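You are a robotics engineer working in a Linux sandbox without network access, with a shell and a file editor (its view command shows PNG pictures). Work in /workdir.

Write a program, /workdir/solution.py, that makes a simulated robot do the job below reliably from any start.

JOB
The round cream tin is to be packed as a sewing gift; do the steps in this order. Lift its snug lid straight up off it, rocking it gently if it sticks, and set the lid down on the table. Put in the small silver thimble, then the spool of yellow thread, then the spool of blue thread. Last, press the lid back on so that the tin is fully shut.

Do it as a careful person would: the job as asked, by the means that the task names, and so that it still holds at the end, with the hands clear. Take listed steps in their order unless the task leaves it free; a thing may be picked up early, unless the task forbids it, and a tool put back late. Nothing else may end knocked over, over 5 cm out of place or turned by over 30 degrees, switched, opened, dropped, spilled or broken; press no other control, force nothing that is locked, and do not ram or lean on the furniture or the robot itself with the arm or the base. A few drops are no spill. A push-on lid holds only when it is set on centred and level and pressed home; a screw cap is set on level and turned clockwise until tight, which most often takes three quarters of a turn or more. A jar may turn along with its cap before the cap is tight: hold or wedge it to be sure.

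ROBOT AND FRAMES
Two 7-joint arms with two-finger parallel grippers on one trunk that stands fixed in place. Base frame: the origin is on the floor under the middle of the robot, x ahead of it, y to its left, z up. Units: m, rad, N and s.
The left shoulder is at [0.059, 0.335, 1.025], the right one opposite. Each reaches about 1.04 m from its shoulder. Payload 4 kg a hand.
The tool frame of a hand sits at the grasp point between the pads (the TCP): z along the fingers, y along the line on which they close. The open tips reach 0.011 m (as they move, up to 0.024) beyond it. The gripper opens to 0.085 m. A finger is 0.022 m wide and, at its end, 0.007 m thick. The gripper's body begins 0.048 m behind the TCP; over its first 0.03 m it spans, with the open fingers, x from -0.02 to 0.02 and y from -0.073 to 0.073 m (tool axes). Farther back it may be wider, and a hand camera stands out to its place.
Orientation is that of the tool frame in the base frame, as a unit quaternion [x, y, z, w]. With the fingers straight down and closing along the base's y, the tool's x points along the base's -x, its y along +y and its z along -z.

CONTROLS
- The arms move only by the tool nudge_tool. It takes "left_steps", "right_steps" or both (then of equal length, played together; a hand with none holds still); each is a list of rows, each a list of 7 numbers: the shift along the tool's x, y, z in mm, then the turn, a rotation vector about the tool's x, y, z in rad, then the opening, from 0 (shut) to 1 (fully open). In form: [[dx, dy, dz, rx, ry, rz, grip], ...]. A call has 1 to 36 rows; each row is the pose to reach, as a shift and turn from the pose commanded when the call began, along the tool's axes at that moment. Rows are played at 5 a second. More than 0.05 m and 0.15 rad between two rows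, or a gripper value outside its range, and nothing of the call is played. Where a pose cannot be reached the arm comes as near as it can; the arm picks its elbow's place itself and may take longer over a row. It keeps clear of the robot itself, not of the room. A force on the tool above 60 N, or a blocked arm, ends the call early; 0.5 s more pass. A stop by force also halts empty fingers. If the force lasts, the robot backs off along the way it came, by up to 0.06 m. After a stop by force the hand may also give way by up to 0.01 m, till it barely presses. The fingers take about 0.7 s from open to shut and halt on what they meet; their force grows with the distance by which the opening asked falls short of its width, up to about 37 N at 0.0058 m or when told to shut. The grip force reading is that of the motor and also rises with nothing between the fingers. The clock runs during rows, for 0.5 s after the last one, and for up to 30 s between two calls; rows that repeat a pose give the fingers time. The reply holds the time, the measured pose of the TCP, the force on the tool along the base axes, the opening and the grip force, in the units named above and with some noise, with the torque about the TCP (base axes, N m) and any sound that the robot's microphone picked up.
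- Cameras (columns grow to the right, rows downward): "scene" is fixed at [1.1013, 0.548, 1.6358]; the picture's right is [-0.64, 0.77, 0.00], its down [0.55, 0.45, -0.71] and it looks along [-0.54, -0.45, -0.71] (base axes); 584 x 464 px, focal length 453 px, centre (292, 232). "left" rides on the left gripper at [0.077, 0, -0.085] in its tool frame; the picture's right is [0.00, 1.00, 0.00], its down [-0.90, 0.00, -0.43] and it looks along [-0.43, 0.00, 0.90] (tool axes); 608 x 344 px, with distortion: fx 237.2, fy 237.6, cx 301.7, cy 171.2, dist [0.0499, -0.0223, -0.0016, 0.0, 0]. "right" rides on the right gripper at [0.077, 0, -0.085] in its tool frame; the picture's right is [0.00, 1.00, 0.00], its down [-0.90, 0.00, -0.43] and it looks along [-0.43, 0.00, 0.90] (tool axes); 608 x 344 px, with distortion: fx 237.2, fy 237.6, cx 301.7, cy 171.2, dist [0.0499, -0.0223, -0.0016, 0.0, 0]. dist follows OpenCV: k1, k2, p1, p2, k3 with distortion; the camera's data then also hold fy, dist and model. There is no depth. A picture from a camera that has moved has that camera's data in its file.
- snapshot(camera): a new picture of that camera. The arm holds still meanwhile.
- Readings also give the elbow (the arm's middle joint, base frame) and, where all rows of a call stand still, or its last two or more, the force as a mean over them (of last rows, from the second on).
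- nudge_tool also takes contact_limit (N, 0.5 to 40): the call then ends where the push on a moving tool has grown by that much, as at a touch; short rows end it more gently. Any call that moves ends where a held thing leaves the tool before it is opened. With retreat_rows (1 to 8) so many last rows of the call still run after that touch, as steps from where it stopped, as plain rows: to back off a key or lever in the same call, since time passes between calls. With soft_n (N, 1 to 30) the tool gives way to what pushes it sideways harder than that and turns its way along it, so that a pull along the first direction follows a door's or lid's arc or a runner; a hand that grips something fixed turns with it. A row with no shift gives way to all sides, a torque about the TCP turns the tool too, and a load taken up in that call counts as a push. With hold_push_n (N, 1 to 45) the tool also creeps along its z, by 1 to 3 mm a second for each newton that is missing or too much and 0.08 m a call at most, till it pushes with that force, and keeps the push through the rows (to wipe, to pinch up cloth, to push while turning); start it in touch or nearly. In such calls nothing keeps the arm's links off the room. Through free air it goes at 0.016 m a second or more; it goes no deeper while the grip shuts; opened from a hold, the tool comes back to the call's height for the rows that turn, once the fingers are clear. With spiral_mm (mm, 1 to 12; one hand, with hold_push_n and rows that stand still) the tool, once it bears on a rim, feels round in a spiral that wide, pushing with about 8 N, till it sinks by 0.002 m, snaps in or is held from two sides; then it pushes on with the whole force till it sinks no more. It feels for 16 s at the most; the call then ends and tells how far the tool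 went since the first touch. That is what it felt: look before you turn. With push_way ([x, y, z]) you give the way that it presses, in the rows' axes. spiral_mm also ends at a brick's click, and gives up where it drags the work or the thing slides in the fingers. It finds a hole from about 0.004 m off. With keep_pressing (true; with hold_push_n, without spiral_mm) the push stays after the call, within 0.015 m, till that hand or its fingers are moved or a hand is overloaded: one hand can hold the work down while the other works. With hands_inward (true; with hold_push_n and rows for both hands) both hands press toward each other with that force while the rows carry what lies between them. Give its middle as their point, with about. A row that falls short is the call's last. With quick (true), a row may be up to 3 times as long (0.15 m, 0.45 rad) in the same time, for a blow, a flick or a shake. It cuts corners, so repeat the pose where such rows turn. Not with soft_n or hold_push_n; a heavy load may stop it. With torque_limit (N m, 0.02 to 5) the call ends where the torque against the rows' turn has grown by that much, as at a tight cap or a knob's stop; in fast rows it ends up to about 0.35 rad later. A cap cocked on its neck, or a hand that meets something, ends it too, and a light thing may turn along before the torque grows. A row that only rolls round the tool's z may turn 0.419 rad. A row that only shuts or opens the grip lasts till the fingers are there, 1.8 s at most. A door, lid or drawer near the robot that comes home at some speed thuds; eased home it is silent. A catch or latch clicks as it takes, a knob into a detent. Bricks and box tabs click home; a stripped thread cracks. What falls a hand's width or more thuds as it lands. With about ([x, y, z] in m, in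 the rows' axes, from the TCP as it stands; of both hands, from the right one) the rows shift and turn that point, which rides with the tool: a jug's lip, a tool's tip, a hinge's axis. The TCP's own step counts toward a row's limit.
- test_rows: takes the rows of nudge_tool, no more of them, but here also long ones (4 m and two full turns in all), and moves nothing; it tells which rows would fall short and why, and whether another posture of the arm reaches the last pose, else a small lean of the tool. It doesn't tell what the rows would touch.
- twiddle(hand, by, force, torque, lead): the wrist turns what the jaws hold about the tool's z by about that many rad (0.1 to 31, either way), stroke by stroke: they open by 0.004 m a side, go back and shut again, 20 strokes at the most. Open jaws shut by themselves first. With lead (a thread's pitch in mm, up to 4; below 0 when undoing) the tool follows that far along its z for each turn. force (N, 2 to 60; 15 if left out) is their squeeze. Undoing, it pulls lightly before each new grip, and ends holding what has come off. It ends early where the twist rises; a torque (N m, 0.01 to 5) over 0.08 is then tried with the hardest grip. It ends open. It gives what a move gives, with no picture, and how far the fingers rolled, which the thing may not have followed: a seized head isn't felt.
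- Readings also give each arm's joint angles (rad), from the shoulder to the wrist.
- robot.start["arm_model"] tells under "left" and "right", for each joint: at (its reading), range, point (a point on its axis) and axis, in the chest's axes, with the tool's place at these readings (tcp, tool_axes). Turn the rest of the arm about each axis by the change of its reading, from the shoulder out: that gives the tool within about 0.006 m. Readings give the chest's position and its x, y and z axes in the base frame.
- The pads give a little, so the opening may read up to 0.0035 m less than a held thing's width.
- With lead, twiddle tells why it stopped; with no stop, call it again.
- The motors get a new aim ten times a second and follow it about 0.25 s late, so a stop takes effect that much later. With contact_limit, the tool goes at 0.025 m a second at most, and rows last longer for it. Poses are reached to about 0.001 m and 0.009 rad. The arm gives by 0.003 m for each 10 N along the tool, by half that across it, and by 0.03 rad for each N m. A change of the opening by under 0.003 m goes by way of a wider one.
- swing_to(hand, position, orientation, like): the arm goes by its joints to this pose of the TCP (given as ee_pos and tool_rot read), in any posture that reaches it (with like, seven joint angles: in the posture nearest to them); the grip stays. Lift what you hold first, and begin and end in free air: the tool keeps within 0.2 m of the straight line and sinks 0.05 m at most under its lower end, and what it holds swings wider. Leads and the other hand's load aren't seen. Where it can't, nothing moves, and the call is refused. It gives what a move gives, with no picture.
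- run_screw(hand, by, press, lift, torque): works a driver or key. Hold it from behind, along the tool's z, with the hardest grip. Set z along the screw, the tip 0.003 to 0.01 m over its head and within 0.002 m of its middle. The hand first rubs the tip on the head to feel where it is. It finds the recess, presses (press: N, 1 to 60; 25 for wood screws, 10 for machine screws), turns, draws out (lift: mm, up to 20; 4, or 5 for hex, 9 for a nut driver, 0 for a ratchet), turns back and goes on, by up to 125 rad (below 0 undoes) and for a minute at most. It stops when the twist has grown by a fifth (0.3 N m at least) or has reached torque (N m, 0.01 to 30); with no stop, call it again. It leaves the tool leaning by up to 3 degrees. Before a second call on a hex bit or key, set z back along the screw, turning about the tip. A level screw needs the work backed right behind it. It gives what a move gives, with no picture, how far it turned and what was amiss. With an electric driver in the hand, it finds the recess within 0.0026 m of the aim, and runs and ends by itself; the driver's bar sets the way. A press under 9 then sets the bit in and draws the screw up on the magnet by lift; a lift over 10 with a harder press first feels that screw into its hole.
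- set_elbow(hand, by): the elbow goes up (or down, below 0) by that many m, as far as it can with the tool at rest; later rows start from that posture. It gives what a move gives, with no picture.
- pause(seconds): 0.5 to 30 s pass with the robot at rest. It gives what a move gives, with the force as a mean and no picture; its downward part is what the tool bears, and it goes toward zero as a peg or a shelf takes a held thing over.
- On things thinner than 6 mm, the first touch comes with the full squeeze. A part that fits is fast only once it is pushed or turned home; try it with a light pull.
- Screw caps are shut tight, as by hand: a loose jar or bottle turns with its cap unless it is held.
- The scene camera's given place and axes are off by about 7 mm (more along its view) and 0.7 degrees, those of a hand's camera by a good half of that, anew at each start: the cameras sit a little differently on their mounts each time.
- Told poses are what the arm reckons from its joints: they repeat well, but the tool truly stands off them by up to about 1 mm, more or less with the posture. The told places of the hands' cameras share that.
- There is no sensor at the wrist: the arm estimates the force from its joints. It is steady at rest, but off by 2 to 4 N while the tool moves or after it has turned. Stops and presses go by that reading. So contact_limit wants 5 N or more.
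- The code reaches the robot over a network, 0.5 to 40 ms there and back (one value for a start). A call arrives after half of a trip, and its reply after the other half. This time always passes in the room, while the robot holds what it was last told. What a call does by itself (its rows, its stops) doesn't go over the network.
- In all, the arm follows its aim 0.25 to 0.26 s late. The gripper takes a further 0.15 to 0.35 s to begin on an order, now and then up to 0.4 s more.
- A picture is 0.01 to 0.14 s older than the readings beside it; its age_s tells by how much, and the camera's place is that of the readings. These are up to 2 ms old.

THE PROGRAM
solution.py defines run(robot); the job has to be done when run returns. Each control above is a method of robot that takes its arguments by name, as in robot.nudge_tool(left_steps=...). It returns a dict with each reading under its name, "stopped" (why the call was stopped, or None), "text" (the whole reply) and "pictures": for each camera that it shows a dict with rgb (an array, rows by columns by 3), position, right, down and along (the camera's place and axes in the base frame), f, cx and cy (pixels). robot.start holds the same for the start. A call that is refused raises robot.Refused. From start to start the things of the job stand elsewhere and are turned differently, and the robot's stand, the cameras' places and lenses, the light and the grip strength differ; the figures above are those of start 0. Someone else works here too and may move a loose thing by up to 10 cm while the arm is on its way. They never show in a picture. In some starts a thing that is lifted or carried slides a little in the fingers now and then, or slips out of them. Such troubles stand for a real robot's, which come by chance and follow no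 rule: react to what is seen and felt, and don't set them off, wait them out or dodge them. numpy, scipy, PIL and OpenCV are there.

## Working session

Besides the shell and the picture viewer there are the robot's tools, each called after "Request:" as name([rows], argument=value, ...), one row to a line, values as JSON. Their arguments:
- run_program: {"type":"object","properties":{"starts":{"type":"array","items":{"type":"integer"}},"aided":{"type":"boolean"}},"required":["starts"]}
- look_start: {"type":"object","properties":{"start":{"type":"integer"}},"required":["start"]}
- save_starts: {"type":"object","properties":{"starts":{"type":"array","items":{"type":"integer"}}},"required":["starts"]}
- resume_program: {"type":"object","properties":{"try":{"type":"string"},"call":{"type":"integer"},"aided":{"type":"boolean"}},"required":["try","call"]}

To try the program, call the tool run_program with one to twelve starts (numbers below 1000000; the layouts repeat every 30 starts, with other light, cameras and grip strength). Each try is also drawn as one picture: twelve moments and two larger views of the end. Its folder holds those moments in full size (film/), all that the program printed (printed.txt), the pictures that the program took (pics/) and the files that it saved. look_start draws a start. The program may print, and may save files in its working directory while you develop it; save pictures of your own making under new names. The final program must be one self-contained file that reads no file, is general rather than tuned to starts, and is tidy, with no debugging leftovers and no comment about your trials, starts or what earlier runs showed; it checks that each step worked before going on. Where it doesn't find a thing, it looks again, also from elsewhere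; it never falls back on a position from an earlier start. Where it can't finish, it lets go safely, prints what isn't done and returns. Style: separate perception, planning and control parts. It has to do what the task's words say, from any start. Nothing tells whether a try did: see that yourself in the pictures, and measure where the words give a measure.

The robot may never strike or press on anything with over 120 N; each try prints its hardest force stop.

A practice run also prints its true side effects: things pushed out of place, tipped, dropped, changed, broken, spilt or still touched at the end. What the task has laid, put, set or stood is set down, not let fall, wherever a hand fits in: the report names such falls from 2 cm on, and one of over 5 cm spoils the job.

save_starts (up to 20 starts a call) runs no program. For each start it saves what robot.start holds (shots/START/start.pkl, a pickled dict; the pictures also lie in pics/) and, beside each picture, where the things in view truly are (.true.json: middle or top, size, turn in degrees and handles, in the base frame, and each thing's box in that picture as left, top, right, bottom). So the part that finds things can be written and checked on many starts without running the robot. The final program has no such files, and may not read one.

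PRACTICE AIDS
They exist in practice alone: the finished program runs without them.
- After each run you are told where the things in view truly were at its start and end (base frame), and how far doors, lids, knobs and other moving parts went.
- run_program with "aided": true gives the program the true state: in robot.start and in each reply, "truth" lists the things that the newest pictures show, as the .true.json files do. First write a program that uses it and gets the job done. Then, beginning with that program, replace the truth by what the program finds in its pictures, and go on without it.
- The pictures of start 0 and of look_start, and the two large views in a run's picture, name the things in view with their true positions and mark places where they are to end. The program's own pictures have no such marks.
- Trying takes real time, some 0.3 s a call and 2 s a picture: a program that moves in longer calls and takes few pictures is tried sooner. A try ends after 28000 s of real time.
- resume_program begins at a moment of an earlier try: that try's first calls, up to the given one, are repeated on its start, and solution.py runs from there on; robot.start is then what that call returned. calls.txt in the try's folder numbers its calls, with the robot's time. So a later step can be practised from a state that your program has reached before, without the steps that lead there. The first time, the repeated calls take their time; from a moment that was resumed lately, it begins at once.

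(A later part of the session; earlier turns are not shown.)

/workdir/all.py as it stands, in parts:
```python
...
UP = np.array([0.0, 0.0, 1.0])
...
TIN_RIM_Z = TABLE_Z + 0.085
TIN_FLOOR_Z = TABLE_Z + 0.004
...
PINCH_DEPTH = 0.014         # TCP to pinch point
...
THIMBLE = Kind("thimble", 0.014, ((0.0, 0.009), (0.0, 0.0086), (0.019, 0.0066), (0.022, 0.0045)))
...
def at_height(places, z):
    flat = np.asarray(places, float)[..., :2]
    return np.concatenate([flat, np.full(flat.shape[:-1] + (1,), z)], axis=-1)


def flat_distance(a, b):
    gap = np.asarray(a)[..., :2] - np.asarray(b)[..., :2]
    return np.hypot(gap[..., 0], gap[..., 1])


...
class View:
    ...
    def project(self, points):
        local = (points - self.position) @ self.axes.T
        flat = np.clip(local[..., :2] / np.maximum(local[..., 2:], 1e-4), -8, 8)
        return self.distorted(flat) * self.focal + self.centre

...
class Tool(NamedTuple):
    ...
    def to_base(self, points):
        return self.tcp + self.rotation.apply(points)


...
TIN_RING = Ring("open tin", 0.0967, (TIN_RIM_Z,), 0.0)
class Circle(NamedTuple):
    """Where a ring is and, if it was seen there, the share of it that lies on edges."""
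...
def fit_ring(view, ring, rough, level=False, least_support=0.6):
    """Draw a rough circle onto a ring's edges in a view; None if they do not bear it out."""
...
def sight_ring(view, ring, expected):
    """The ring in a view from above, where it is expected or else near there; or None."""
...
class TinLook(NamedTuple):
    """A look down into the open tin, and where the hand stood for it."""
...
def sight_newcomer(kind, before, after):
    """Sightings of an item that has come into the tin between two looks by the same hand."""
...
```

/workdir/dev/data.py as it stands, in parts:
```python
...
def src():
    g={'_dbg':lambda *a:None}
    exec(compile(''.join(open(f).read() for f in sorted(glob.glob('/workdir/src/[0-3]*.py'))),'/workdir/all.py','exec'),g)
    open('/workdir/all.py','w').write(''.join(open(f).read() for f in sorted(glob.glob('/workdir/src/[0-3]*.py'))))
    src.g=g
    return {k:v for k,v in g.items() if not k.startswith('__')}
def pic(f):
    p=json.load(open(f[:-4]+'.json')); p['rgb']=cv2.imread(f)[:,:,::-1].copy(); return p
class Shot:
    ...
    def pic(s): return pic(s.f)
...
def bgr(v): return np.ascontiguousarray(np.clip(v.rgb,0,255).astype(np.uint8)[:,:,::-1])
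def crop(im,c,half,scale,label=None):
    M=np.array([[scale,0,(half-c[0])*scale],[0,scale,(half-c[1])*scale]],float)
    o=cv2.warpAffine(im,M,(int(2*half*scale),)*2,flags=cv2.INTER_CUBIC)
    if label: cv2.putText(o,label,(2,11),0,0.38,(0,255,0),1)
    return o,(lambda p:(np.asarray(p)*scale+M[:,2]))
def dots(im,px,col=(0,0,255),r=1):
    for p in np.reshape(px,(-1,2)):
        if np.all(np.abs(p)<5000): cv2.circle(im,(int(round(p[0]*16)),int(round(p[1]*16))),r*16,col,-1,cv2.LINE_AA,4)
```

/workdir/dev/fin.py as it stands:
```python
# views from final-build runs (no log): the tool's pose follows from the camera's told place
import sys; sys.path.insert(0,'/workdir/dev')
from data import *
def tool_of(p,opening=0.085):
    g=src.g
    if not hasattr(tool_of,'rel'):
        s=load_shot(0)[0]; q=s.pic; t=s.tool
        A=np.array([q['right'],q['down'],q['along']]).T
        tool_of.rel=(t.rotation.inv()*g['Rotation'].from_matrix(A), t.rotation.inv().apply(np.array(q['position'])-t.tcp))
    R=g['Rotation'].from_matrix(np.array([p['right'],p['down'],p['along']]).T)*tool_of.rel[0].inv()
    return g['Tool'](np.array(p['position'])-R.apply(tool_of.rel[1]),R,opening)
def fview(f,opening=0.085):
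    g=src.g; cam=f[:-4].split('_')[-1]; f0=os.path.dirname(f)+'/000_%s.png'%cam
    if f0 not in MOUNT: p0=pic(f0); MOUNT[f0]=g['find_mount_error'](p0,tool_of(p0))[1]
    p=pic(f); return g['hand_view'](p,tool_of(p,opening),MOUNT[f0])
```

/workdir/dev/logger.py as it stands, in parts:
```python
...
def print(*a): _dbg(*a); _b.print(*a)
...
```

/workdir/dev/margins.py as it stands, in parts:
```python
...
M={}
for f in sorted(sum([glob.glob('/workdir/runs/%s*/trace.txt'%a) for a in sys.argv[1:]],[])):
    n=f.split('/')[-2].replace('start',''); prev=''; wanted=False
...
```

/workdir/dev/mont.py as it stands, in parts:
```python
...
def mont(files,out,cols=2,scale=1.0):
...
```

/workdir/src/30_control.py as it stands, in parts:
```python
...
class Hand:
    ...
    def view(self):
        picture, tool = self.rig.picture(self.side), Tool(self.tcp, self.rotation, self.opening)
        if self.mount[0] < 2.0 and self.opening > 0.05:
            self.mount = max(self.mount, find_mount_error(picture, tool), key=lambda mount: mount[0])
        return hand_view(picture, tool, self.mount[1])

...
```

View /workdir/v/tins.png

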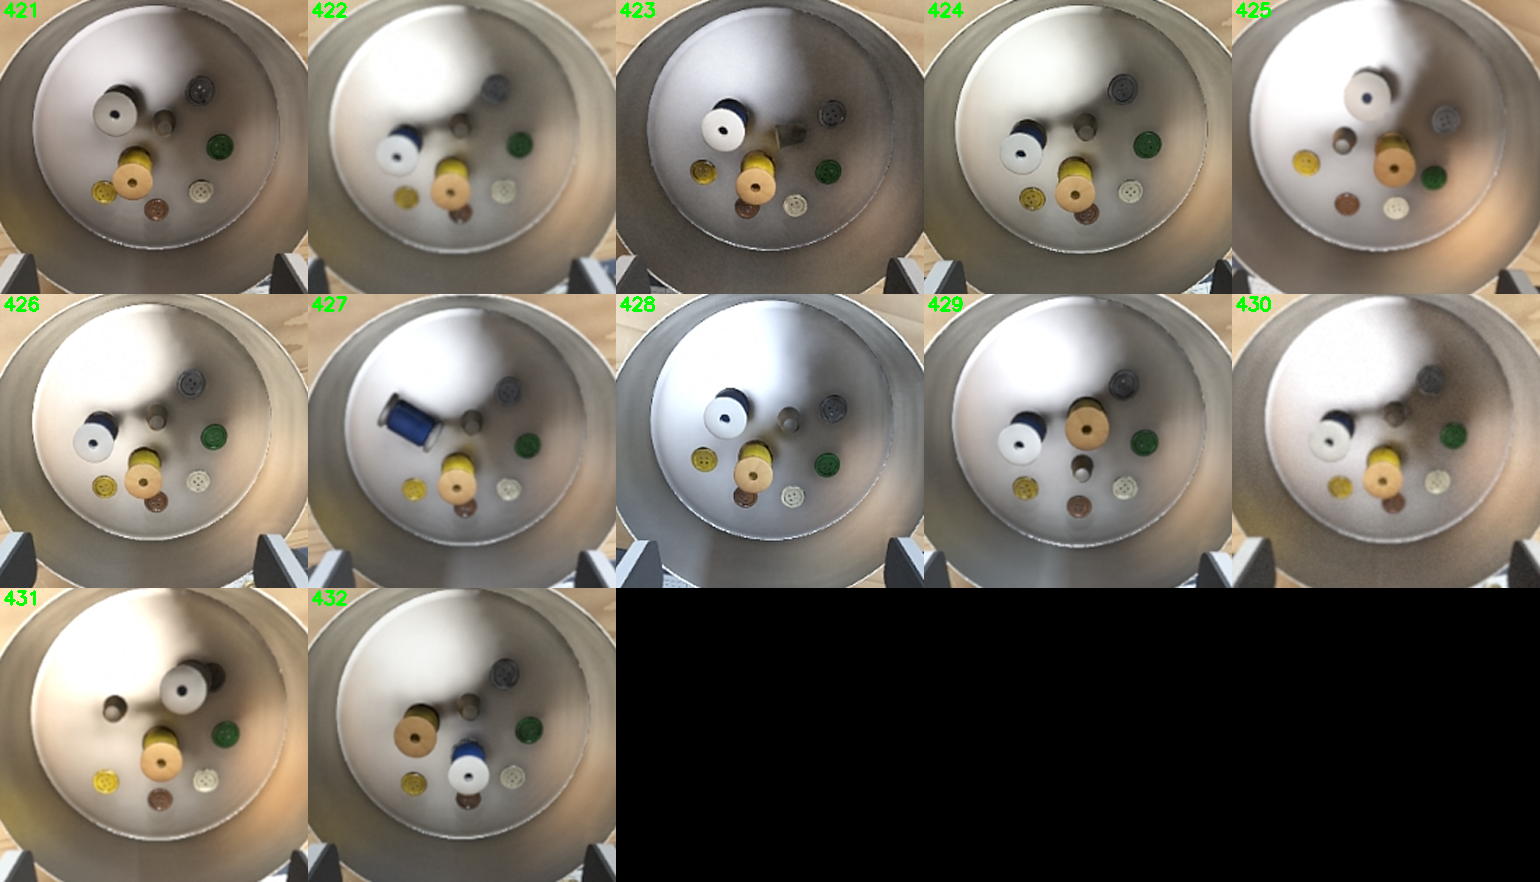

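Request:
run_program(starts=[433,434,435,436,437,438,439,440,441,442,443,444])

```text
start 433: the program ran to its end; ended at 206 s after 116 calls; force stops 0; side effects: none; picture: runs/042_start433/film.png
truly, at the start (base frame, m): button tin middle [0.64, 0.05, 0.822], turned -90.0 degrees; thimble middle [0.594, 0.476, 0.791], turned -167.0 degrees; thread spool middle [0.616, -0.091, 0.801], turned -32.0 degrees; thread spool middle [0.554, -0.124, 0.801], turned -42.0 degrees; lid middle [0.64, 0.05, 0.868], turned -90.0 degrees
truly, at the end (base frame, m): button tin middle [0.64, 0.05, 0.822], turned -90.0 degrees; lid middle [0.64, 0.05, 0.868], turned -92.0 degrees; white dish middle [0.84, 0.31, 0.79], turned -90.0 degrees
Setback in 'press the lid on': it slipped from the fingers.
The tin is packed and shut.

start 434: the program ran to its end; ended at 190 s after 100 calls; force stops 0; side effects: none; picture: runs/042_start434/film.png
truly, at the start (base frame, m): button tin middle [0.64, 0.05, 0.822], turned -90.0 degrees; thimble middle [0.64, 0.216, 0.791], turned 103.0 degrees; thread spool middle [0.652, -0.322, 0.801], turned 112.0 degrees; thread spool middle [0.513, -0.339, 0.801], turned -82.0 degrees; lid middle [0.64, 0.05, 0.868], turned -90.0 degrees
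truly, at the end (base frame, m): button tin middle [0.64, 0.05, 0.822], turned -90.0 degrees; lid middle [0.64, 0.05, 0.868], turned -90.0 degrees; white dish middle [0.84, 0.31, 0.79], turned -90.0 degrees
truly, parts that move: chain-nose pliers grip turns from 21 (shut) to 0 (open) degrees: 20.8 at the start, 20.8 to 20.8 on the way, 20.8 at the end
The tin is packed and shut.

start 435: the program ran to its end; ended at 199 s after 110 calls; force stops 0; side effects: none; picture: runs/042_start435/film.png
truly, at the start (base frame, m): button tin middle [0.64, 0.0, 0.822], turned -90.0 degrees; thimble middle [0.585, 0.29, 0.791], turned 10.0 degrees; thread spool middle [0.7, -0.273, 0.801], turned 31.0 degrees; thread spool middle [0.723, -0.358, 0.801], turned 108.0 degrees; lid middle [0.64, 0.0, 0.868], turned -90.0 degrees
truly, at the end (base frame, m): button tin middle [0.64, 0.0, 0.822], turned -90.0 degrees; thimble middle [0.619, 0.01, 0.795], turned 106.0 degrees; thread spool middle [0.623, -0.027, 0.805], turned -61.0 degrees; thread spool middle [0.659, 0.008, 0.805], turned 140.0 degrees; lid middle [0.64, 0.0, 0.868], turned -89.0 degrees; white dish middle [0.84, 0.26, 0.79], turned -90.0 degrees; button middle [0.685, 0.03, 0.786], turned -57.0 degrees; button middle [0.695, -0.01, 0.786], turned -24.0 degrees
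truly, parts that move: chain-nose pliers grip turns from 21 (shut) to 0 (open) degrees: 20.8 at the start, 20.8 to 20.8 on the way, 20.8 at the end; chain-nose pliers grip turns from 21 (shut) to 0 (open) degrees: 20.8 at the start, 20.8 to 20.8 on the way, 20.8 at the end; chain-nose pliers grip turns from 17 (shut) to 0 (open) degrees: 17 at the start, 17 to 17 on the way, 17 at the end
The tin is packed and shut.

start 436: the program ran to its end; ended at 187 s after 100 calls; force stops 0; side effects: none; picture: runs/042_start436/film.png
truly, at the start (base frame, m): button tin middle [0.49, 0.05, 0.822], turned -90.0 degrees; thimble middle [0.425, 0.392, 0.791], turned 133.0 degrees; thread spool middle [0.547, -0.111, 0.801], turned -19.0 degrees; thread spool middle [0.472, -0.412, 0.801], turned -54.0 degrees; lid middle [0.49, 0.05, 0.868], turned -90.0 degrees
truly, at the end (base frame, m): button tin middle [0.49, 0.05, 0.822], turned -90.0 degrees; thimble middle [0.47, 0.059, 0.795], turned -135.0 degrees; thread spool middle [0.473, 0.023, 0.805], turned -108.0 degrees; thread spool middle [0.509, 0.058, 0.805], turned -16.0 degrees; lid middle [0.49, 0.05, 0.868], turned -90.0 degrees; white dish middle [0.69, 0.31, 0.79], turned -90.0 degrees; button middle [0.535, 0.08, 0.786], turned -57.0 degrees; button middle [0.545, 0.04, 0.786], turned -24.0 degrees
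truly, parts that move: chain-nose pliers grip turns from 21 (shut) to 0 (open) degrees: 20.8 at the start, 20.8 to 20.8 on the way, 20.8 at the end
The tin is packed and shut.

start 437: the program ran to its end; ended at 186 s after 100 calls; force stops 0; side effects: none; picture: runs/042_start437/film.png
truly, at the start (base frame, m): button tin middle [0.64, 0.1, 0.822], turned -90.0 degrees; thimble middle [0.608, 0.322, 0.791], turned 163.0 degrees; thread spool middle [0.584, -0.333, 0.801], turned 83.0 degrees; thread spool middle [0.701, -0.035, 0.801], turned -79.0 degrees; lid middle [0.64, 0.1, 0.868], turned -90.0 degrees
truly, at the end (base frame, m): button tin middle [0.64, 0.1, 0.822], turned -90.0 degrees; lid middle [0.64, 0.1, 0.868], turned -91.0 degrees; white dish middle [0.84, 0.36, 0.79], turned -90.0 degrees
truly, parts that move: chain-nose pliers grip turns from 17 (shut) to 0 (open) degrees: 17 at the start, 17 to 17 on the way, 17 at the end
The tin is packed and shut.

start 438: the program ran to its end; ended at 187 s after 100 calls; force stops 0; side effects: none; picture: runs/042_start438/film.png
truly, at the start (base frame, m): button tin middle [0.64, 0.05, 0.822], turned -90.0 degrees; thimble middle [0.526, 0.183, 0.791], turned 29.0 degrees; thread spool middle [0.598, -0.089, 0.801], turned 121.0 degrees; thread spool middle [0.718, -0.257, 0.801], turned -107.0 degrees; lid middle [0.64, 0.05, 0.868], turned -90.0 degrees
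truly, at the end (base frame, m): button tin middle [0.64, 0.05, 0.822], turned -90.0 degrees; lid middle [0.64, 0.05, 0.868], turned -90.0 degrees; white dish middle [0.84, 0.31, 0.79], turned -90.0 degrees
truly, parts that move: chain-nose pliers grip turns from 17 (shut) to 0 (open) degrees: 17 at the start, 17 to 17 on the way, 17 at the end; chain-nose pliers grip turns from 21 (shut) to 0 (open) degrees: 20.8 at the start, 20.8 to 20.8 on the way, 20.8 at the end; chain-nose pliers grip turns from 17 (shut) to 0 (open) degrees: 17 at the start, 17 to 17 on the way, 17 at the end
The tin is packed and shut.

start 439: the program ran to its end; ended at 189 s after 103 calls; force stops 0; side effects: none; picture: runs/042_start439/film.png
truly, at the start (base frame, m): button tin middle [0.64, 0.0, 0.822], turned -90.0 degrees; thimble middle [0.584, 0.385, 0.791], turned 161.0 degrees; thread spool middle [0.715, -0.39, 0.801], turned -99.0 degrees; thread spool middle [0.535, -0.408, 0.801], turned -49.0 degrees; lid middle [0.64, 0.0, 0.868], turned -90.0 degrees
truly, at the end (base frame, m): button tin middle [0.64, 0.0, 0.822], turned -90.0 degrees; lid middle [0.64, 0.0, 0.868], turned -90.0 degrees; white dish middle [0.84, 0.26, 0.79], turned -90.0 degrees
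truly, parts that move: chain-nose pliers grip turns from 21 (shut) to 0 (open) degrees: 20.8 at the start, 20.8 to 20.8 on the way, 20.8 at the end; chain-nose pliers grip turns from 21 (shut) to 0 (open) degrees: 20.8 at the start, 20.8 to 20.8 on the way, 20.8 at the end; chain-nose pliers grip turns from 17 (shut) to 0 (open) degrees: 17 at the start, 17 to 17 on the way, 17 at the end; chain-nose pliers grip turns from 17 (shut) to 0 (open) degrees: 17 at the start, 17 to 17 on the way, 17 at the end
The tin is packed and shut.

start 440: the program ran to its end; ended at 187 s after 100 calls; force stops 0; side effects: none; picture: runs/042_start440/film.png
truly, at the start (base frame, m): button tin middle [0.64, 0.05, 0.822], turned -90.0 degrees; thimble middle [0.547, 0.342, 0.791], turned -133.0 degrees; thread spool middle [0.514, -0.328, 0.801], turned 110.0 degrees; thread spool middle [0.739, -0.225, 0.801], turned -32.0 degrees; lid middle [0.64, 0.05, 0.868], turned -90.0 degrees
truly, at the end (base frame, m): button tin middle [0.64, 0.05, 0.822], turned -90.0 degrees; lid middle [0.64, 0.05, 0.868], turned -90.0 degrees; white dish middle [0.84, 0.31, 0.79], turned -90.0 degrees
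truly, parts that move: chain-nose pliers grip turns from 17 (shut) to 0 (open) degrees: 17 at the start, 17 to 17 on the way, 17 at the end; chain-nose pliers grip turns from 17 (shut) to 0 (open) degrees: 17 at the start, 17 to 17 on the way, 17 at the end; chain-nose pliers grip turns from 21 (shut) to 0 (open) degrees: 20.8 at the start, 20.8 to 20.8 on the way, 20.8 at the end
The tin is packed and shut.

start 441: the program ran to its end; ended at 237 s after 128 calls; force stops 0; side effects: none; picture: runs/042_start441/film.png
truly, at the start (base frame, m): button tin middle [0.69, -0.05, 0.822], turned -90.0 degrees; thimble middle [0.751, 0.4, 0.791], turned 1.0 degrees; thread spool middle [0.715, -0.229, 0.801], turned 101.0 degrees; thread spool middle [0.683, -0.399, 0.801], turned 98.0 degrees; lid middle [0.69, -0.05, 0.868], turned -90.0 degrees
truly, at the end (base frame, m): button tin middle [0.69, -0.05, 0.822], turned -90.0 degrees; lid middle [0.69, -0.05, 0.869], turned -92.0 degrees; white dish middle [0.89, 0.21, 0.79], turned -90.0 degrees
truly, parts that move: chain-nose pliers grip turns from 21 (shut) to 0 (open) degrees: 20.8 at the start, 20.8 to 20.8 on the way, 20.8 at the end
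Setback in 'put in the thimble': it slipped from the fingers.
Setback in 'put in the blue spool': it slipped from the fingers.
The tin is packed and shut.

start 442: the program ran to its end; ended at 179 s after 100 calls; force stops 0; side effects: none; picture: runs/042_start442/film.png
truly, at the start (base frame, m): button tin middle [0.69, -0.15, 0.822], turned -90.0 degrees; thimble middle [0.639, 0.311, 0.791], turned -89.0 degrees; thread spool middle [0.679, -0.308, 0.801], turned 13.0 degrees; thread spool middle [0.736, -0.303, 0.801], turned 147.0 degrees; lid middle [0.69, -0.15, 0.868], turned -90.0 degrees
truly, at the end (base frame, m): button tin middle [0.69, -0.15, 0.822], turned -90.0 degrees; thimble middle [0.69, -0.178, 0.795], turned 25.0 degrees; thread spool middle [0.698, -0.14, 0.805], turned 35.0 degrees; thread spool middle [0.654, -0.16, 0.805], turned 173.0 degrees; lid middle [0.69, -0.15, 0.868], turned -93.0 degrees; button middle [0.72, -0.2, 0.786], turned 9.0 degrees; button middle [0.735, -0.12, 0.786], turned -57.0 degrees; white dish middle [0.89, 0.11, 0.79], turned -90.0 degrees; button middle [0.745, -0.16, 0.786], turned -24.0 degrees
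truly, parts that move: chain-nose pliers grip turns from 17 (shut) to 0 (open) degrees: 17 at the start, 17 to 17 on the way, 17 at the end; chain-nose pliers grip turns from 21 (shut) to 0 (open) degrees: 20.8 at the start, 20.8 to 20.8 on the way, 20.8 at the end; chain-nose pliers grip turns from 17 (shut) to 0 (open) degrees: 17 at the start, 17 to 17 on the way, 17 at the end; chain-nose pliers grip turns from 21 (shut) to 0 (open) degrees: 20.8 at the start, 20.8 to 20.8 on the way, 20.8 at the end
The tin is packed and shut.

start 443: the program ran to its end; ended at 202 s after 111 calls; force stops 0; side effects: none; picture: runs/042_start443/film.png
truly, at the start (base frame, m): button tin middle [0.44, 0.1, 0.822], turned -90.0 degrees; thimble middle [0.522, 0.243, 0.791], turned 28.0 degrees; thread spool middle [0.335, -0.081, 0.801], turned 10.0 degrees; thread spool middle [0.372, -0.286, 0.801], turned -55.0 degrees; lid middle [0.44, 0.1, 0.868], turned -90.0 degrees
truly, at the end (base frame, m): button tin middle [0.44, 0.1, 0.822], turned -90.0 degrees; lid middle [0.44, 0.1, 0.868], turned -92.0 degrees; white dish middle [0.64, 0.36, 0.79], turned -90.0 degrees
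The tin is packed and shut.

start 444: the program ran to its end; ended at 183 s after 100 calls; force stops 0; side effects: none; picture: runs/042_start444/film.png
truly, at the start (base frame, m): button tin middle [0.64, -0.05, 0.822], turned -90.0 degrees; thimble middle [0.708, 0.172, 0.791], turned 40.0 degrees; thread spool middle [0.572, -0.365, 0.801], turned -125.0 degrees; thread spool middle [0.529, -0.458, 0.801], turned -100.0 degrees; lid middle [0.64, -0.05, 0.868], turned -90.0 degrees
truly, at the end (base frame, m): button tin middle [0.64, -0.05, 0.822], turned -90.0 degrees; lid middle [0.64, -0.05, 0.868], turned -90.0 degrees; white dish middle [0.84, 0.21, 0.79], turned -90.0 degrees
The tin is packed and shut.
```

```bash
cd /workdir && cat > dev/tins.py <<'E'
# montage of the last look into the open tin of each run (final builds: found from the camera's place)
import sys; sys.path.insert(0,'/workdir/dev')
from fin import *
globals().update(src())
ims=[]
for d in sorted(sum([glob.glob('/workdir/runs/%s*'%a) for a in sys.argv[2:]],[])):
    fs=sorted(glob.glob(d+'/pics/*t.png'))[::-1]
    c=at_height(tool_of(pic(fs[0])).to_base(PINCH_DEPTH*UP),TIN_RIM_Z)
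    for f in fs[1:]:
        p=pic(f)
        if flat_distance(tool_of(p).to_base(PINCH_DEPTH*UP),c)>0.02: continue
        v=fview(f); rim=fit_ring(v,TIN_RING,Circle(c))
        if rim is None: continue
        x,y=v.project(at_height(c,TIN_FLOOR_Z+0.01))
        im,_=crop(cv2.imread(f),(x,y),100,1.5)
        im=(255*(im/255.)**0.7).astype(np.uint8)
        cv2.putText(im,d.split('start')[-1],(3,16),0,0.6,(0,255,0),2); ims.append(im); break
    else: print('none',d)
mont(ims,sys.argv[1],5)
E
python dev/tins.py v/tins.png 040 042
```

```text
(no output)
```

View /workdir/v/tins.png

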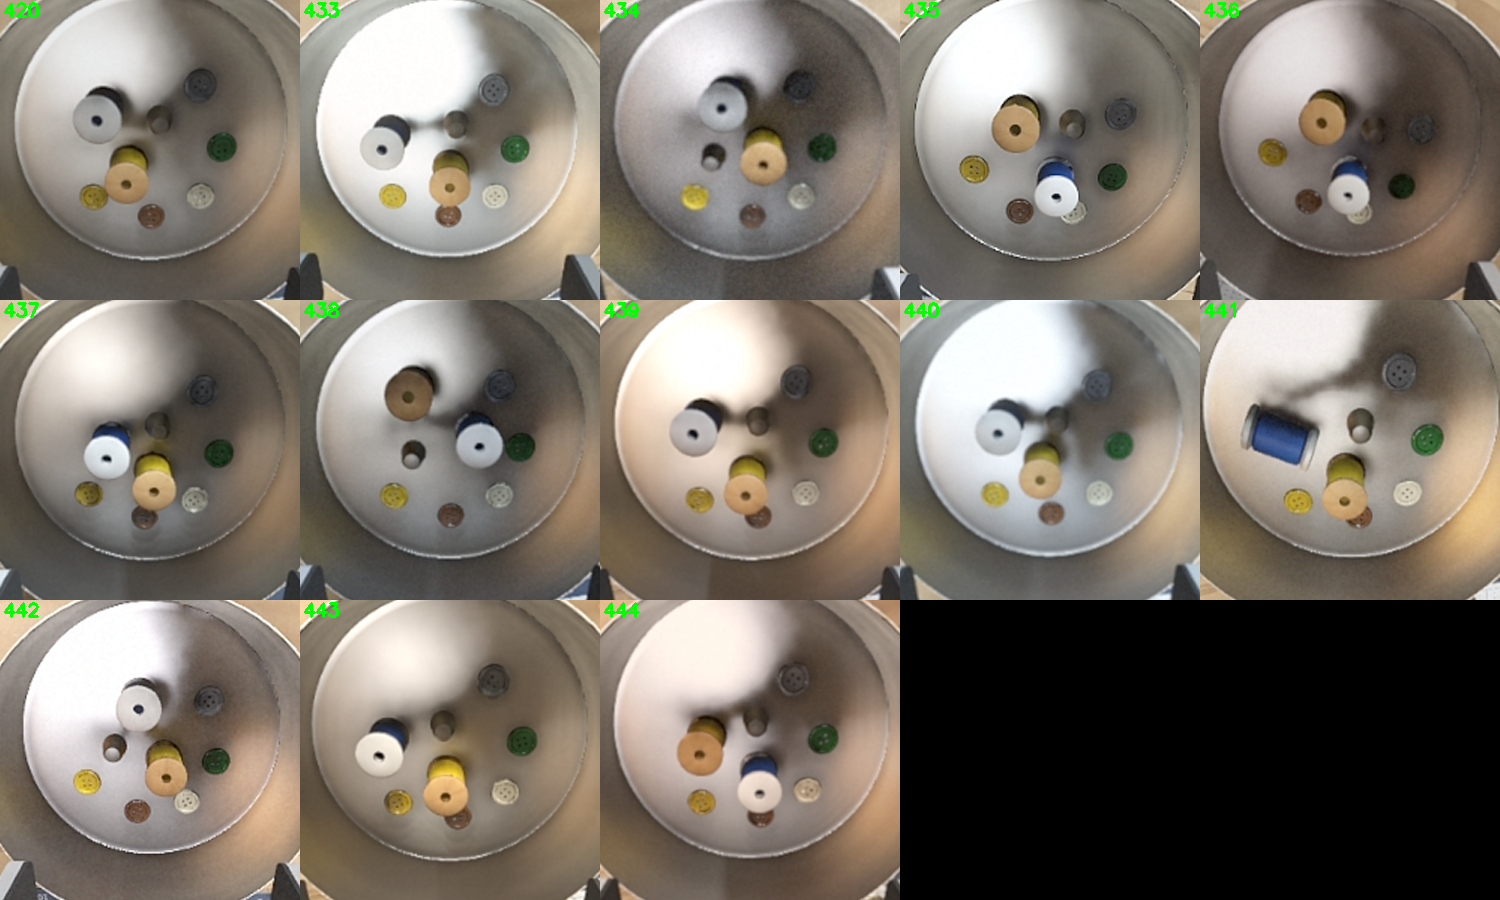

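Request:
run_program(starts=[445,446,447,448,449,466,467,471,472,473,501,502])

```text
start 445: the program ran to its end; ended at 186 s after 101 calls; force stops 0; side effects: none; picture: runs/043_start445/film.png
truly, at the start (base frame, m): button tin middle [0.44, 0.0, 0.822], turned -90.0 degrees; thimble middle [0.481, 0.302, 0.791], turned -22.0 degrees; thread spool middle [0.363, -0.169, 0.801], turned -82.0 degrees; thread spool middle [0.414, -0.283, 0.801], turned -133.0 degrees; lid middle [0.44, 0.0, 0.868], turned -90.0 degrees; sewn crest button middle [0.72, -0.261, 0.786], turned -89.0 degrees; sewn crest button middle [0.727, -0.355, 0.787], turned -93.0 degrees; sewn crest button middle [0.755, -0.26, 0.786], turned -58.0 degrees; fine brass chain middle [0.768, -0.238, 0.788]; sewn crest button middle [0.761, -0.354, 0.786], turned -97.0 degrees; chain-nose pliers middle [0.814, -0.186, 0.788], turned -103.0 degrees; spare crest button middle [0.615, 0.06, 0.785], turned 40.0 degrees
truly, at the end (base frame, m): button tin middle [0.44, 0.001, 0.822], turned -90.0 degrees; thimble middle [0.422, 0.009, 0.795], turned 75.0 degrees; thread spool middle [0.424, -0.037, 0.805], turned 154.0 degrees; thread spool middle [0.46, 0.001, 0.805], turned -117.0 degrees; lid middle [0.44, 0.001, 0.868], turned -91.0 degrees; button middle [0.47, -0.049, 0.786], turned 9.0 degrees; white dish middle [0.64, 0.26, 0.79], turned -90.0 degrees; button middle [0.485, 0.031, 0.786], turned -57.0 degrees; button middle [0.495, -0.009, 0.786], turned -24.0 degrees
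truly, parts that move: chain-nose pliers grip turns from 21 (shut) to 0 (open) degrees: 20.8 at the start, 20.8 to 20.8 on the way, 20.8 at the end
The tin is packed and shut.

start 446: the program ran to its end; ended at 195 s after 109 calls; force stops 0; side effects: none; picture: runs/043_start446/film.png
truly, at the start (base frame, m): button tin middle [0.64, 0.05, 0.822], turned -90.0 degrees; thimble middle [0.688, 0.495, 0.791], turned 17.0 degrees; thread spool middle [0.691, -0.154, 0.801], turned 39.0 degrees; thread spool middle [0.581, -0.29, 0.801], turned 133.0 degrees; lid middle [0.64, 0.05, 0.868], turned -90.0 degrees
truly, at the end (base frame, m): button tin middle [0.64, 0.05, 0.822], turned -90.0 degrees; lid middle [0.64, 0.05, 0.868], turned -90.0 degrees; white dish middle [0.84, 0.31, 0.79], turned -90.0 degrees
The tin is packed and shut.

start 447: the program ran to its end; ended at 186 s after 105 calls; force stops 0; side effects: none; picture: runs/043_start447/film.png
truly, at the start (base frame, m): button tin middle [0.64, 0.05, 0.822], turned -90.0 degrees; thimble middle [0.586, 0.4, 0.791], turned -2.0 degrees; thread spool middle [0.573, -0.138, 0.801], turned -17.0 degrees; thread spool middle [0.69, -0.115, 0.801], turned -82.0 degrees; lid middle [0.64, 0.05, 0.868], turned -90.0 degrees
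truly, at the end (base frame, m): button tin middle [0.64, 0.05, 0.822], turned -90.0 degrees; thimble middle [0.641, 0.025, 0.795], turned 97.0 degrees; thread spool middle [0.638, 0.058, 0.805], turned -94.0 degrees; thread spool middle [0.602, 0.03, 0.805], turned -44.0 degrees; lid middle [0.64, 0.05, 0.868], turned -94.0 degrees; button middle [0.685, 0.08, 0.786], turned -57.0 degrees; white dish middle [0.84, 0.31, 0.79], turned -90.0 degrees; button middle [0.695, 0.04, 0.786], turned -24.0 degrees
truly, parts that move: chain-nose pliers grip turns from 21 (shut) to 0 (open) degrees: 20.8 at the start, 20.8 to 20.8 on the way, 20.8 at the end; chain-nose pliers grip turns from 21 (shut) to 0 (open) degrees: 20.8 at the start, 20.8 to 20.8 on the way, 20.8 at the end; chain-nose pliers grip turns from 17 (shut) to 0 (open) degrees: 17 at the start, 17 to 17 on the way, 17 at the end; chain-nose pliers grip turns from 17 (shut) to 0 (open) degrees: 17 at the start, 17 to 17 on the way, 17 at the end
The tin is packed and shut.

start 448: the program ran to its end; ended at 175 s after 100 calls; force stops 0; side effects: none; picture: runs/043_start448/film.png
truly, at the start (base frame, m): button tin middle [0.64, 0.05, 0.822], turned -90.0 degrees; thimble middle [0.651, 0.49, 0.791], turned -139.0 degrees; thread spool middle [0.71, -0.115, 0.801], turned 55.0 degrees; thread spool middle [0.695, -0.301, 0.801], turned 123.0 degrees; lid middle [0.64, 0.05, 0.868], turned -90.0 degrees
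truly, at the end (base frame, m): button tin middle [0.64, 0.05, 0.822], turned -90.0 degrees; lid middle [0.64, 0.05, 0.868], turned -91.0 degrees; white dish middle [0.84, 0.31, 0.79], turned -90.0 degrees
truly, parts that move: chain-nose pliers grip turns from 21 (shut) to 0 (open) degrees: 20.8 at the start, 20.8 to 20.8 on the way, 20.8 at the end; chain-nose pliers grip turns from 21 (shut) to 0 (open) degrees: 20.8 at the start, 20.8 to 20.8 on the way, 20.8 at the end; chain-nose pliers grip turns from 17 (shut) to 0 (open) degrees: 17 at the start, 17 to 17 on the way, 17 at the end
The tin is packed and shut.

start 449: the program ran to its end; ended at 186 s after 101 calls; force stops 0; side effects: none; picture: runs/043_start449/film.png
truly, at the start (base frame, m): button tin middle [0.64, 0.0, 0.822], turned -90.0 degrees; thimble middle [0.72, 0.309, 0.791], turned -174.0 degrees; thread spool middle [0.573, -0.413, 0.801], turned -48.0 degrees; thread spool middle [0.515, -0.327, 0.801], turned -138.0 degrees; lid middle [0.64, 0.0, 0.868], turned -90.0 degrees
truly, at the end (base frame, m): button tin middle [0.64, 0.0, 0.822], turned -90.0 degrees; thimble middle [0.624, 0.008, 0.795], turned -82.0 degrees; thread spool middle [0.659, -0.009, 0.805], turned -56.0 degrees; thread spool middle [0.623, -0.036, 0.805], turned -81.0 degrees; lid middle [0.64, 0.0, 0.868], turned -90.0 degrees; white dish middle [0.84, 0.26, 0.79], turned -90.0 degrees; button middle [0.685, 0.03, 0.786], turned -57.0 degrees; button middle [0.695, -0.01, 0.786], turned -24.0 degrees
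truly, parts that move: chain-nose pliers grip turns from 17 (shut) to 0 (open) degrees: 17 at the start, 17 to 17 on the way, 17 at the end; chain-nose pliers grip turns from 21 (shut) to 0 (open) degrees: 20.8 at the start, 20.8 to 20.8 on the way, 20.8 at the end; chain-nose pliers grip turns from 21 (shut) to 0 (open) degrees: 20.8 at the start, 20.8 to 20.8 on the way, 20.8 at the end
The tin is packed and shut.

start 466: the program ran to its end; ended at 201 s after 110 calls; force stops 0; side effects: none; picture: runs/043_start466/film.png
truly, at the start (base frame, m): button tin middle [0.49, 0.05, 0.822], turned -90.0 degrees; thimble middle [0.425, 0.392, 0.791], turned 133.0 degrees; thread spool middle [0.547, -0.111, 0.801], turned -19.0 degrees; thread spool middle [0.472, -0.412, 0.801], turned -54.0 degrees; lid middle [0.49, 0.05, 0.868], turned -90.0 degrees
truly, at the end (base frame, m): button tin middle [0.49, 0.05, 0.822], turned -90.0 degrees; thimble middle [0.472, 0.058, 0.795], turned -145.0 degrees; thread spool middle [0.473, 0.024, 0.805], turned -109.0 degrees; thread spool middle [0.509, 0.051, 0.805], turned -17.0 degrees; lid middle [0.49, 0.05, 0.868], turned -90.0 degrees; white dish middle [0.69, 0.31, 0.79], turned -90.0 degrees; button middle [0.535, 0.081, 0.786], turned -57.0 degrees; button middle [0.545, 0.041, 0.786], turned -24.0 degrees
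truly, parts that move: chain-nose pliers grip turns from 21 (shut) to 0 (open) degrees: 20.8 at the start, 20.8 to 20.8 on the way, 20.8 at the end
The tin is packed and shut.

start 467: the program ran to its end; ended at 186 s after 100 calls; force stops 0; side effects: none; picture: runs/043_start467/film.png
truly, at the start (base frame, m): button tin middle [0.64, 0.1, 0.822], turned -90.0 degrees; thimble middle [0.608, 0.322, 0.791], turned 163.0 degrees; thread spool middle [0.584, -0.333, 0.801], turned 83.0 degrees; thread spool middle [0.701, -0.035, 0.801], turned -79.0 degrees; lid middle [0.64, 0.1, 0.868], turned -90.0 degrees
truly, at the end (base frame, m): button tin middle [0.64, 0.1, 0.822], turned -90.0 degrees; lid middle [0.64, 0.1, 0.868], turned -90.0 degrees; white dish middle [0.84, 0.36, 0.79], turned -90.0 degrees
truly, parts that move: chain-nose pliers grip turns from 17 (shut) to 0 (open) degrees: 17 at the start, 17 to 17 on the way, 17 at the end
The tin is packed and shut.

start 471: the program ran to its end; ended at 187 s after 103 calls; force stops 0; side effects: none; picture: runs/043_start471/film.png
truly, at the start (base frame, m): button tin middle [0.69, -0.05, 0.822], turned -90.0 degrees; thimble middle [0.751, 0.4, 0.791], turned 1.0 degrees; thread spool middle [0.715, -0.229, 0.801], turned 101.0 degrees; thread spool middle [0.683, -0.399, 0.801], turned 98.0 degrees; lid middle [0.69, -0.05, 0.868], turned -90.0 degrees
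truly, at the end (base frame, m): button tin middle [0.69, -0.05, 0.822], turned -90.0 degrees; lid middle [0.69, -0.05, 0.868], turned -93.0 degrees; white dish middle [0.89, 0.21, 0.79], turned -90.0 degrees
truly, parts that move: chain-nose pliers grip turns from 21 (shut) to 0 (open) degrees: 20.8 at the start, 20.8 to 20.8 on the way, 20.8 at the end
The tin is packed and shut.

start 472: the program ran to its end; ended at 248 s after 147 calls; force stops 0; side effects: none; picture: runs/043_start472/film.png
truly, at the start (base frame, m): button tin middle [0.69, -0.15, 0.822], turned -90.0 degrees; thimble middle [0.639, 0.311, 0.791], turned -89.0 degrees; thread spool middle [0.679, -0.308, 0.801], turned 13.0 degrees; thread spool middle [0.736, -0.303, 0.801], turned 147.0 degrees; lid middle [0.69, -0.15, 0.868], turned -90.0 degrees
truly, at the end (base frame, m): button tin middle [0.69, -0.151, 0.822], turned -90.0 degrees; thimble middle [0.693, -0.177, 0.795], turned 26.0 degrees; thread spool middle [0.702, -0.139, 0.805], turned 42.0 degrees; thread spool middle [0.654, -0.151, 0.805], turned 177.0 degrees; lid middle [0.69, -0.151, 0.868], turned -93.0 degrees; button middle [0.72, -0.2, 0.786], turned 9.0 degrees; button middle [0.735, -0.12, 0.786], turned -57.0 degrees; white dish middle [0.89, 0.11, 0.79], turned -90.0 degrees; button middle [0.745, -0.16, 0.786], turned -24.0 degrees
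truly, parts that move: chain-nose pliers grip turns from 17 (shut) to 0 (open) degrees: 17 at the start, 17 to 17 on the way, 17 at the end; chain-nose pliers grip turns from 21 (shut) to 0 (open) degrees: 20.8 at the start, 20.8 to 20.8 on the way, 20.8 at the end; chain-nose pliers grip turns from 17 (shut) to 0 (open) degrees: 17 at the start, 17 to 17 on the way, 17 at the end; chain-nose pliers grip turns from 21 (shut) to 0 (open) degrees: 20.8 at the start, 20.8 to 20.8 on the way, 20.8 at the end
Setback in 'press the lid on': it slipped from the fingers.
Setback in 'press the lid on': it slipped from the fingers.
The tin is packed and shut.

start 473: the program ran to its end; ended at 181 s after 100 calls; force stops 0; side effects: none; picture: runs/043_start473/film.png
truly, at the start (base frame, m): button tin middle [0.44, 0.1, 0.822], turned -90.0 degrees; thimble middle [0.522, 0.243, 0.791], turned 28.0 degrees; thread spool middle [0.335, -0.081, 0.801], turned 10.0 degrees; thread spool middle [0.372, -0.286, 0.801], turned -55.0 degrees; lid middle [0.44, 0.1, 0.868], turned -90.0 degrees; spare crest button middle [0.615, 0.16, 0.785], turned 40.0 degrees; spare crest button middle [0.63, 0.2, 0.785], turned -70.0 degrees
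truly, at the end (base frame, m): button tin middle [0.44, 0.1, 0.822], turned -90.0 degrees; lid middle [0.44, 0.1, 0.868], turned -90.0 degrees; white dish middle [0.64, 0.36, 0.79], turned -90.0 degrees
The tin is packed and shut.

start 501: the program ran to its end; ended at 224 s after 131 calls; force stops 0; side effects: none; picture: runs/043_start501/film.png
truly, at the start (base frame, m): button tin middle [0.69, -0.05, 0.822], turned -90.0 degrees; thimble middle [0.751, 0.4, 0.791], turned 1.0 degrees; thread spool middle [0.715, -0.229, 0.801], turned 101.0 degrees; thread spool middle [0.683, -0.399, 0.801], turned 98.0 degrees; lid middle [0.69, -0.05, 0.868], turned -90.0 degrees
truly, at the end (base frame, m): button tin middle [0.69, -0.05, 0.822], turned -90.0 degrees; lid middle [0.69, -0.05, 0.868], turned -91.0 degrees; white dish middle [0.89, 0.21, 0.79], turned -90.0 degrees
truly, parts that move: chain-nose pliers grip turns from 21 (shut) to 0 (open) degrees: 20.8 at the start, 20.8 to 20.8 on the way, 20.8 at the end
Setback in 'put in the thimble': it slipped from the fingers.
Setback in 'put in the blue spool': it slipped from the fingers.
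The tin is packed and shut.

start 502: the program ran to its end; ended at 181 s after 101 calls; force stops 0; side effects: none; picture: runs/043_start502/film.png
truly, at the start (base frame, m): button tin middle [0.69, -0.15, 0.822], turned -90.0 degrees; thimble middle [0.639, 0.311, 0.791], turned -89.0 degrees; thread spool middle [0.679, -0.308, 0.801], turned 13.0 degrees; thread spool middle [0.736, -0.303, 0.801], turned 147.0 degrees; lid middle [0.69, -0.15, 0.868], turned -90.0 degrees
truly, at the end (base frame, m): button tin middle [0.69, -0.149, 0.822], turned -90.0 degrees; thimble middle [0.709, 0.058, 0.791], turned -35.0 degrees; thread spool middle [0.698, -0.149, 0.805], turned 156.0 degrees; thread spool middle [0.672, -0.186, 0.805], turned 68.0 degrees; lid middle [0.69, -0.149, 0.868], turned -92.0 degrees; white dish middle [0.89, 0.11, 0.79], turned -90.0 degrees; button middle [0.735, -0.119, 0.786], turned -57.0 degrees; button middle [0.745, -0.159, 0.786], turned -24.0 degrees
truly, parts that move: chain-nose pliers grip turns from 17 (shut) to 0 (open) degrees: 17 at the start, 17 to 17 on the way, 17 at the end; chain-nose pliers grip turns from 21 (shut) to 0 (open) degrees: 20.8 at the start, 20.8 to 20.8 on the way, 20.8 at the end; chain-nose pliers grip turns from 17 (shut) to 0 (open) degrees: 17 at the start, 17 to 17 on the way, 17 at the end; chain-nose pliers grip turns from 21 (shut) to 0 (open) degrees: 20.8 at the start, 20.8 to 20.8 on the way, 20.8 at the end
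Setback in 'put in the thimble': it slipped from the fingers.
The tin is packed and shut.
```

```bash
cd /workdir && ls runs/043_start502/pics | grep png | tr '\n' ' '; cat dev/pairs.py; python dev/tins.py v/tins.png 043
```

```text
000_left.png 000_right.png 000_scene.png 005_left.png 006_right.png 009_right.png 010_left.png 012_right.png 017_left.png 022_right.png 024_right.png 032_right.png 036_left.png 038_left.png 042_left.png 050_left.png 054_right.png 057_right.png 061_right.png 067_right.png 075_right.png 077_right.png 081_right.png 087_right.png 095_right.png 097_right.png 098_left.png 100_right.png 102_right.png 108_left.png 109_right.png 112_right.png 114_right.png 123_right.png # pairs of looks into the tin (same hand, consecutive) with what is truly new; cached
import sys; sys.path.insert(0,'/workdir/dev')
from fin import *
globals().update(src())
def build():
    out=[]
    for d in sorted(glob.glob('/workdir/runs/0*')):
        if d.split('/')[-1]<'011' or not os.path.exists(d+'/log.json'): continue
        last={}
        for s in load_run(d):
            if 'look_into_tin' not in s.tag or not s.T('button tin') or s.cam=='scene' or not s.tag.startswith('look_down_on'): continue
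            tin=np.array(s.T('button tin')[0]['centre']); v=s.view
            rim=sight_ring(v,TIN_RING,Circle(at_height(tin,TIN_RIM_Z)))
            if rim is None or flat_distance(s.tool.tcp,tin)>.02: continue
            look=(s.f,tuple(rim))
            inside={n:[t['centre']+[t['tilt']] for t in s.T(n) if flat_distance(t['centre'],tin)<0.095] for n in('thimble','thread spool')}
            if s.cam in last:
                b,bi=last[s.cam]
                new=[(n,c) for n in inside for c in inside[n] if all(flat_distance(c,o)>0.01 for o in bi[n])]
                if len(new)<2: out.append((s.name,b,look,new,len(inside['thread spool'])))
            last[s.cam]=(look,inside)
    for r,a,b,y in (('026_start234','054_right','069_right',-.05),('026_start230','054_right','069_right',.05),('026_start230','054_right','103_right',.05)):
        L=[]
        for f in(a,b):
            f='/workdir/runs/%s/pics/%s.png'%(r,f); L.append((f,tuple(sight_ring(fview(f),TIN_RING,Circle(np.array([.64,y,TIN_RIM_Z]))))))
        out.append((r+'/'+b,*L,[],0))
    pickle.dump((out,MOUNT),open('/tmp/pairs.pkl','wb'))
if not os.path.exists('/tmp/pairs.pkl'): build()
PAIRS,M=pickle.load(open('/tmp/pairs.pkl','rb')); MOUNT.update(M)
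def look(l): return TinLook(*['x',fview(l[0]),Circle(*l[1])]+[None]*(len(TinLook._fields)-3))
def one(p):
    name,b,a,new,ns=p; rows=[]; b,a=look(b),look(a); gap=1000*np.linalg.norm(a.view.position-b.view.position)
    for kind in (THIMBLE,YELLOW_SPOOL if ns-len(new)<1 else BLUE_SPOOL):
        if new and (new[0][0]=='thimble')!=(kind==THIMBLE): continue
        got=sight_newcomer(kind,b,a)
        T=max([g.score for g in got if flat_distance(g.item.foot,new[0][1])<0.012],default=0) if new else None
        F=max([g.score for g in got if not new or flat_distance(g.item.foot,new[0][1])>0.035],default=0)
        rows.append((kind==THIMBLE,T,F,name+'(%.0fmm%s)'%(gap,' lying' if new and 30<new[0][1][3]<150 else '')))
    return rows
if __name__=='__main__':
    from multiprocessing import Pool
    cv2.setNumThreads(1)
    rows=sum(Pool().map(one,PAIRS),[])
    f=lambda R,i:' '.join('%.2f:%s'%(r[i],r[3]) for r in R)
    for k in(True,False):
        R=[r for r in rows if r[0]==k]; T=sorted([r for r in R if r[1] is not None],key=lambda r:r[1]); N=sorted([r for r in R if r[1] is None],key=lambda r:-r[2])
        print('thimble' if k else 'spool',len(T),len(N),np.percentile([r[1] for r in T],[10,50,90]).round(2)); print(' true',f(T[:6],1)); print(' false',f(sorted(T,key=lambda r:-r[2])[:4],2)); print(' none new',f(N[:8],2))
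```

View /workdir/v/tins.png

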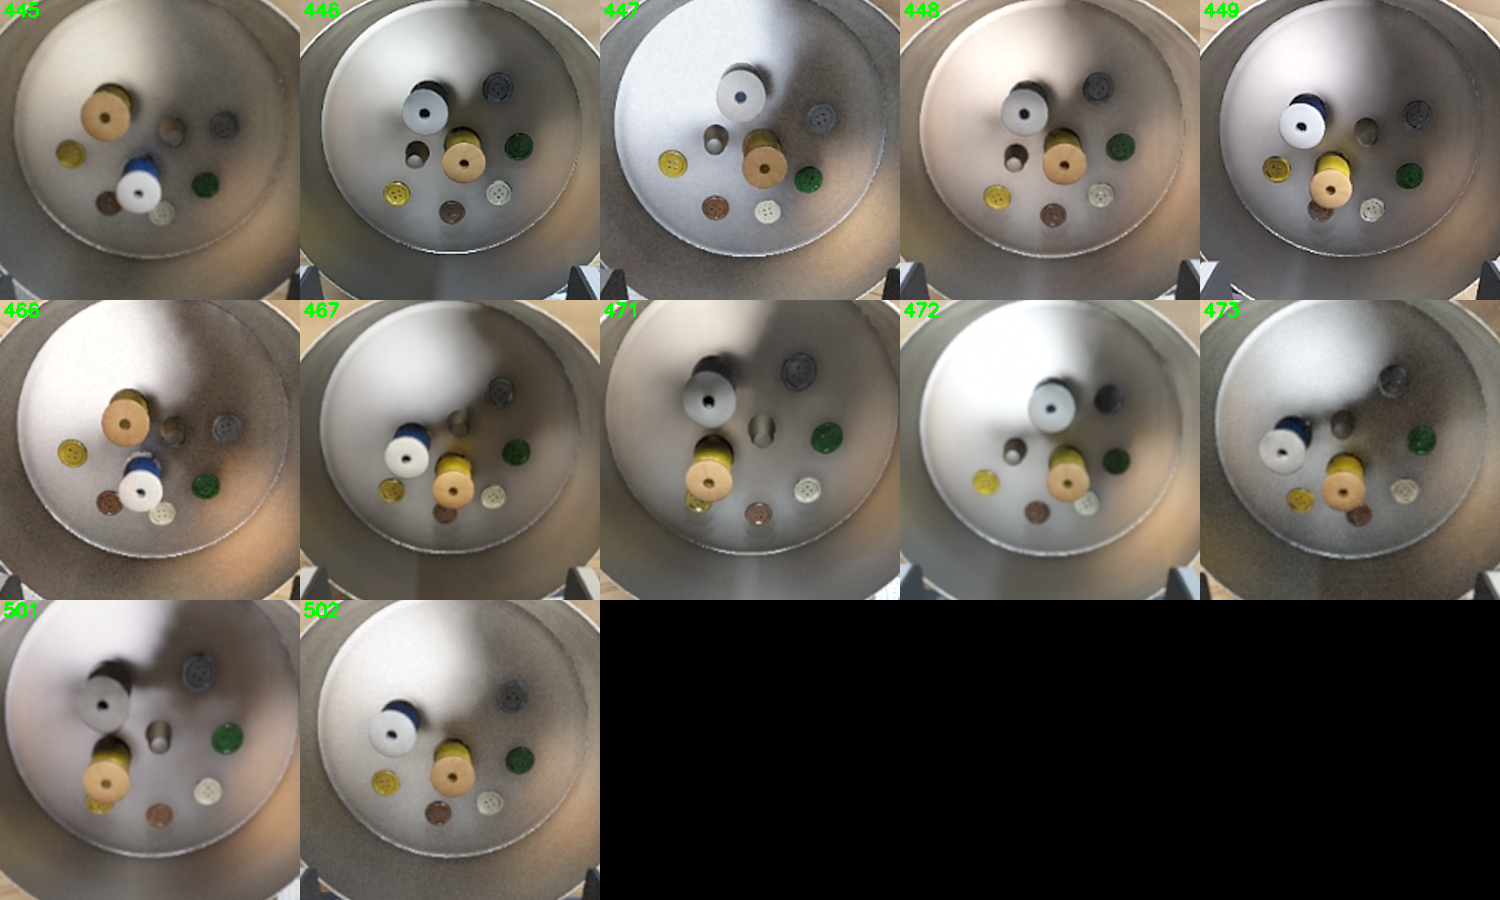

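```bash
cd /workdir && cat > /tmp/t3.py <<'E'
import sys; sys.path.insert(0,'/workdir/dev')
from fin import *
globals().update(src())
np.set_printoptions(precision=4,suppress=True)
d='/workdir/runs/043_start502/pics/'
L=[]
for f in('036_left','050_left'):
    v=fview(d+f+'.png'); rim=sight_ring(v,TIN_RING,Circle(np.array([.69,-.15,TIN_RIM_Z]))); L.append(TinLook('left',v,rim,None)); print(v.position,v.axes[2],rim)
keep=[]
N=src.g['NewcomerFinder']; old=N.__init__
def init(s,*a): old(s,*a); keep.append(s)
N.__init__=init
got=sorted(sight_newcomer(THIMBLE,*L),key=lambda s:-s.score)
for g in got[:4]: print(g.item.foot,g.item.heading,g.score)
a,b=bgr(L[0].view),bgr(L[1].view)
c=cv2.cvtColor((keep[0].evidence*255).astype(np.uint8),cv2.COLOR_GRAY2BGR)
dots(c,L[1].view.project(got[0].item.foot),r=2)
mont([cv2.resize(x,None,fx=1.3,fy=1.3) for x in (a,b,c,np.clip(128+4*(b.astype(int)-a),0,255).astype(np.uint8))],'v/p502.png',2)
E
python /tmp/t3.py; sed -n 26,48p runs/043_start502/calls.txt | tr '\n' ';'
```

```text
[ 0.597  -0.1016  1.0106] [ 0.6078 -0.3277 -0.7233] Circle(centre=array([ 0.6899, -0.1494,  0.8652]), tilt=array([ 0.0079, -0.0046]), support=np.float64(0.9358974358974359))
[ 0.6005 -0.0969  1.0097] [ 0.6153 -0.3281 -0.7168] Circle(centre=array([ 0.6897, -0.1495,  0.8645]), tilt=array([ 0.0097, -0.0042]), support=np.float64(0.922077922077922))
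[ 0.6435 -0.1247  0.784 ] 0.023999999999999997 0.494838890596617
[ 0.6378 -0.1241  0.784 ] None 0.3470330196474481
[ 0.6528 -0.1514  0.784 ] 6.058486225480862 0.3121985231270993
[ 0.6526 -0.1514  0.784 ] -0.21599999999999997 0.31209676808211806
26 46.4 s snapshot;27 48.5 s nudge_tool;28 51.4 s nudge_tool;29 51.4 s snapshot;30 54.8 s nudge_tool;31 54.8 s snapshot;32 57.5 s nudge_tool;33 61.9 s nudge_tool;34 61.9 s snapshot;35 63.8 s nudge_tool;36 65.0 s nudge_tool;37 67.1 s nudge_tool;38 70.5 s nudge_tool;39 75.4 s nudge_tool;40 75.5 s snapshot;41 78.6 s nudge_tool;42 81.3 s nudge_tool;43 81.3 s snapshot;44 86.1 s nudge_tool;45 86.1 s snapshot;46 88.2 s nudge_tool;47 91.8 s nudge_tool;48 91.8 s snapshot;
```

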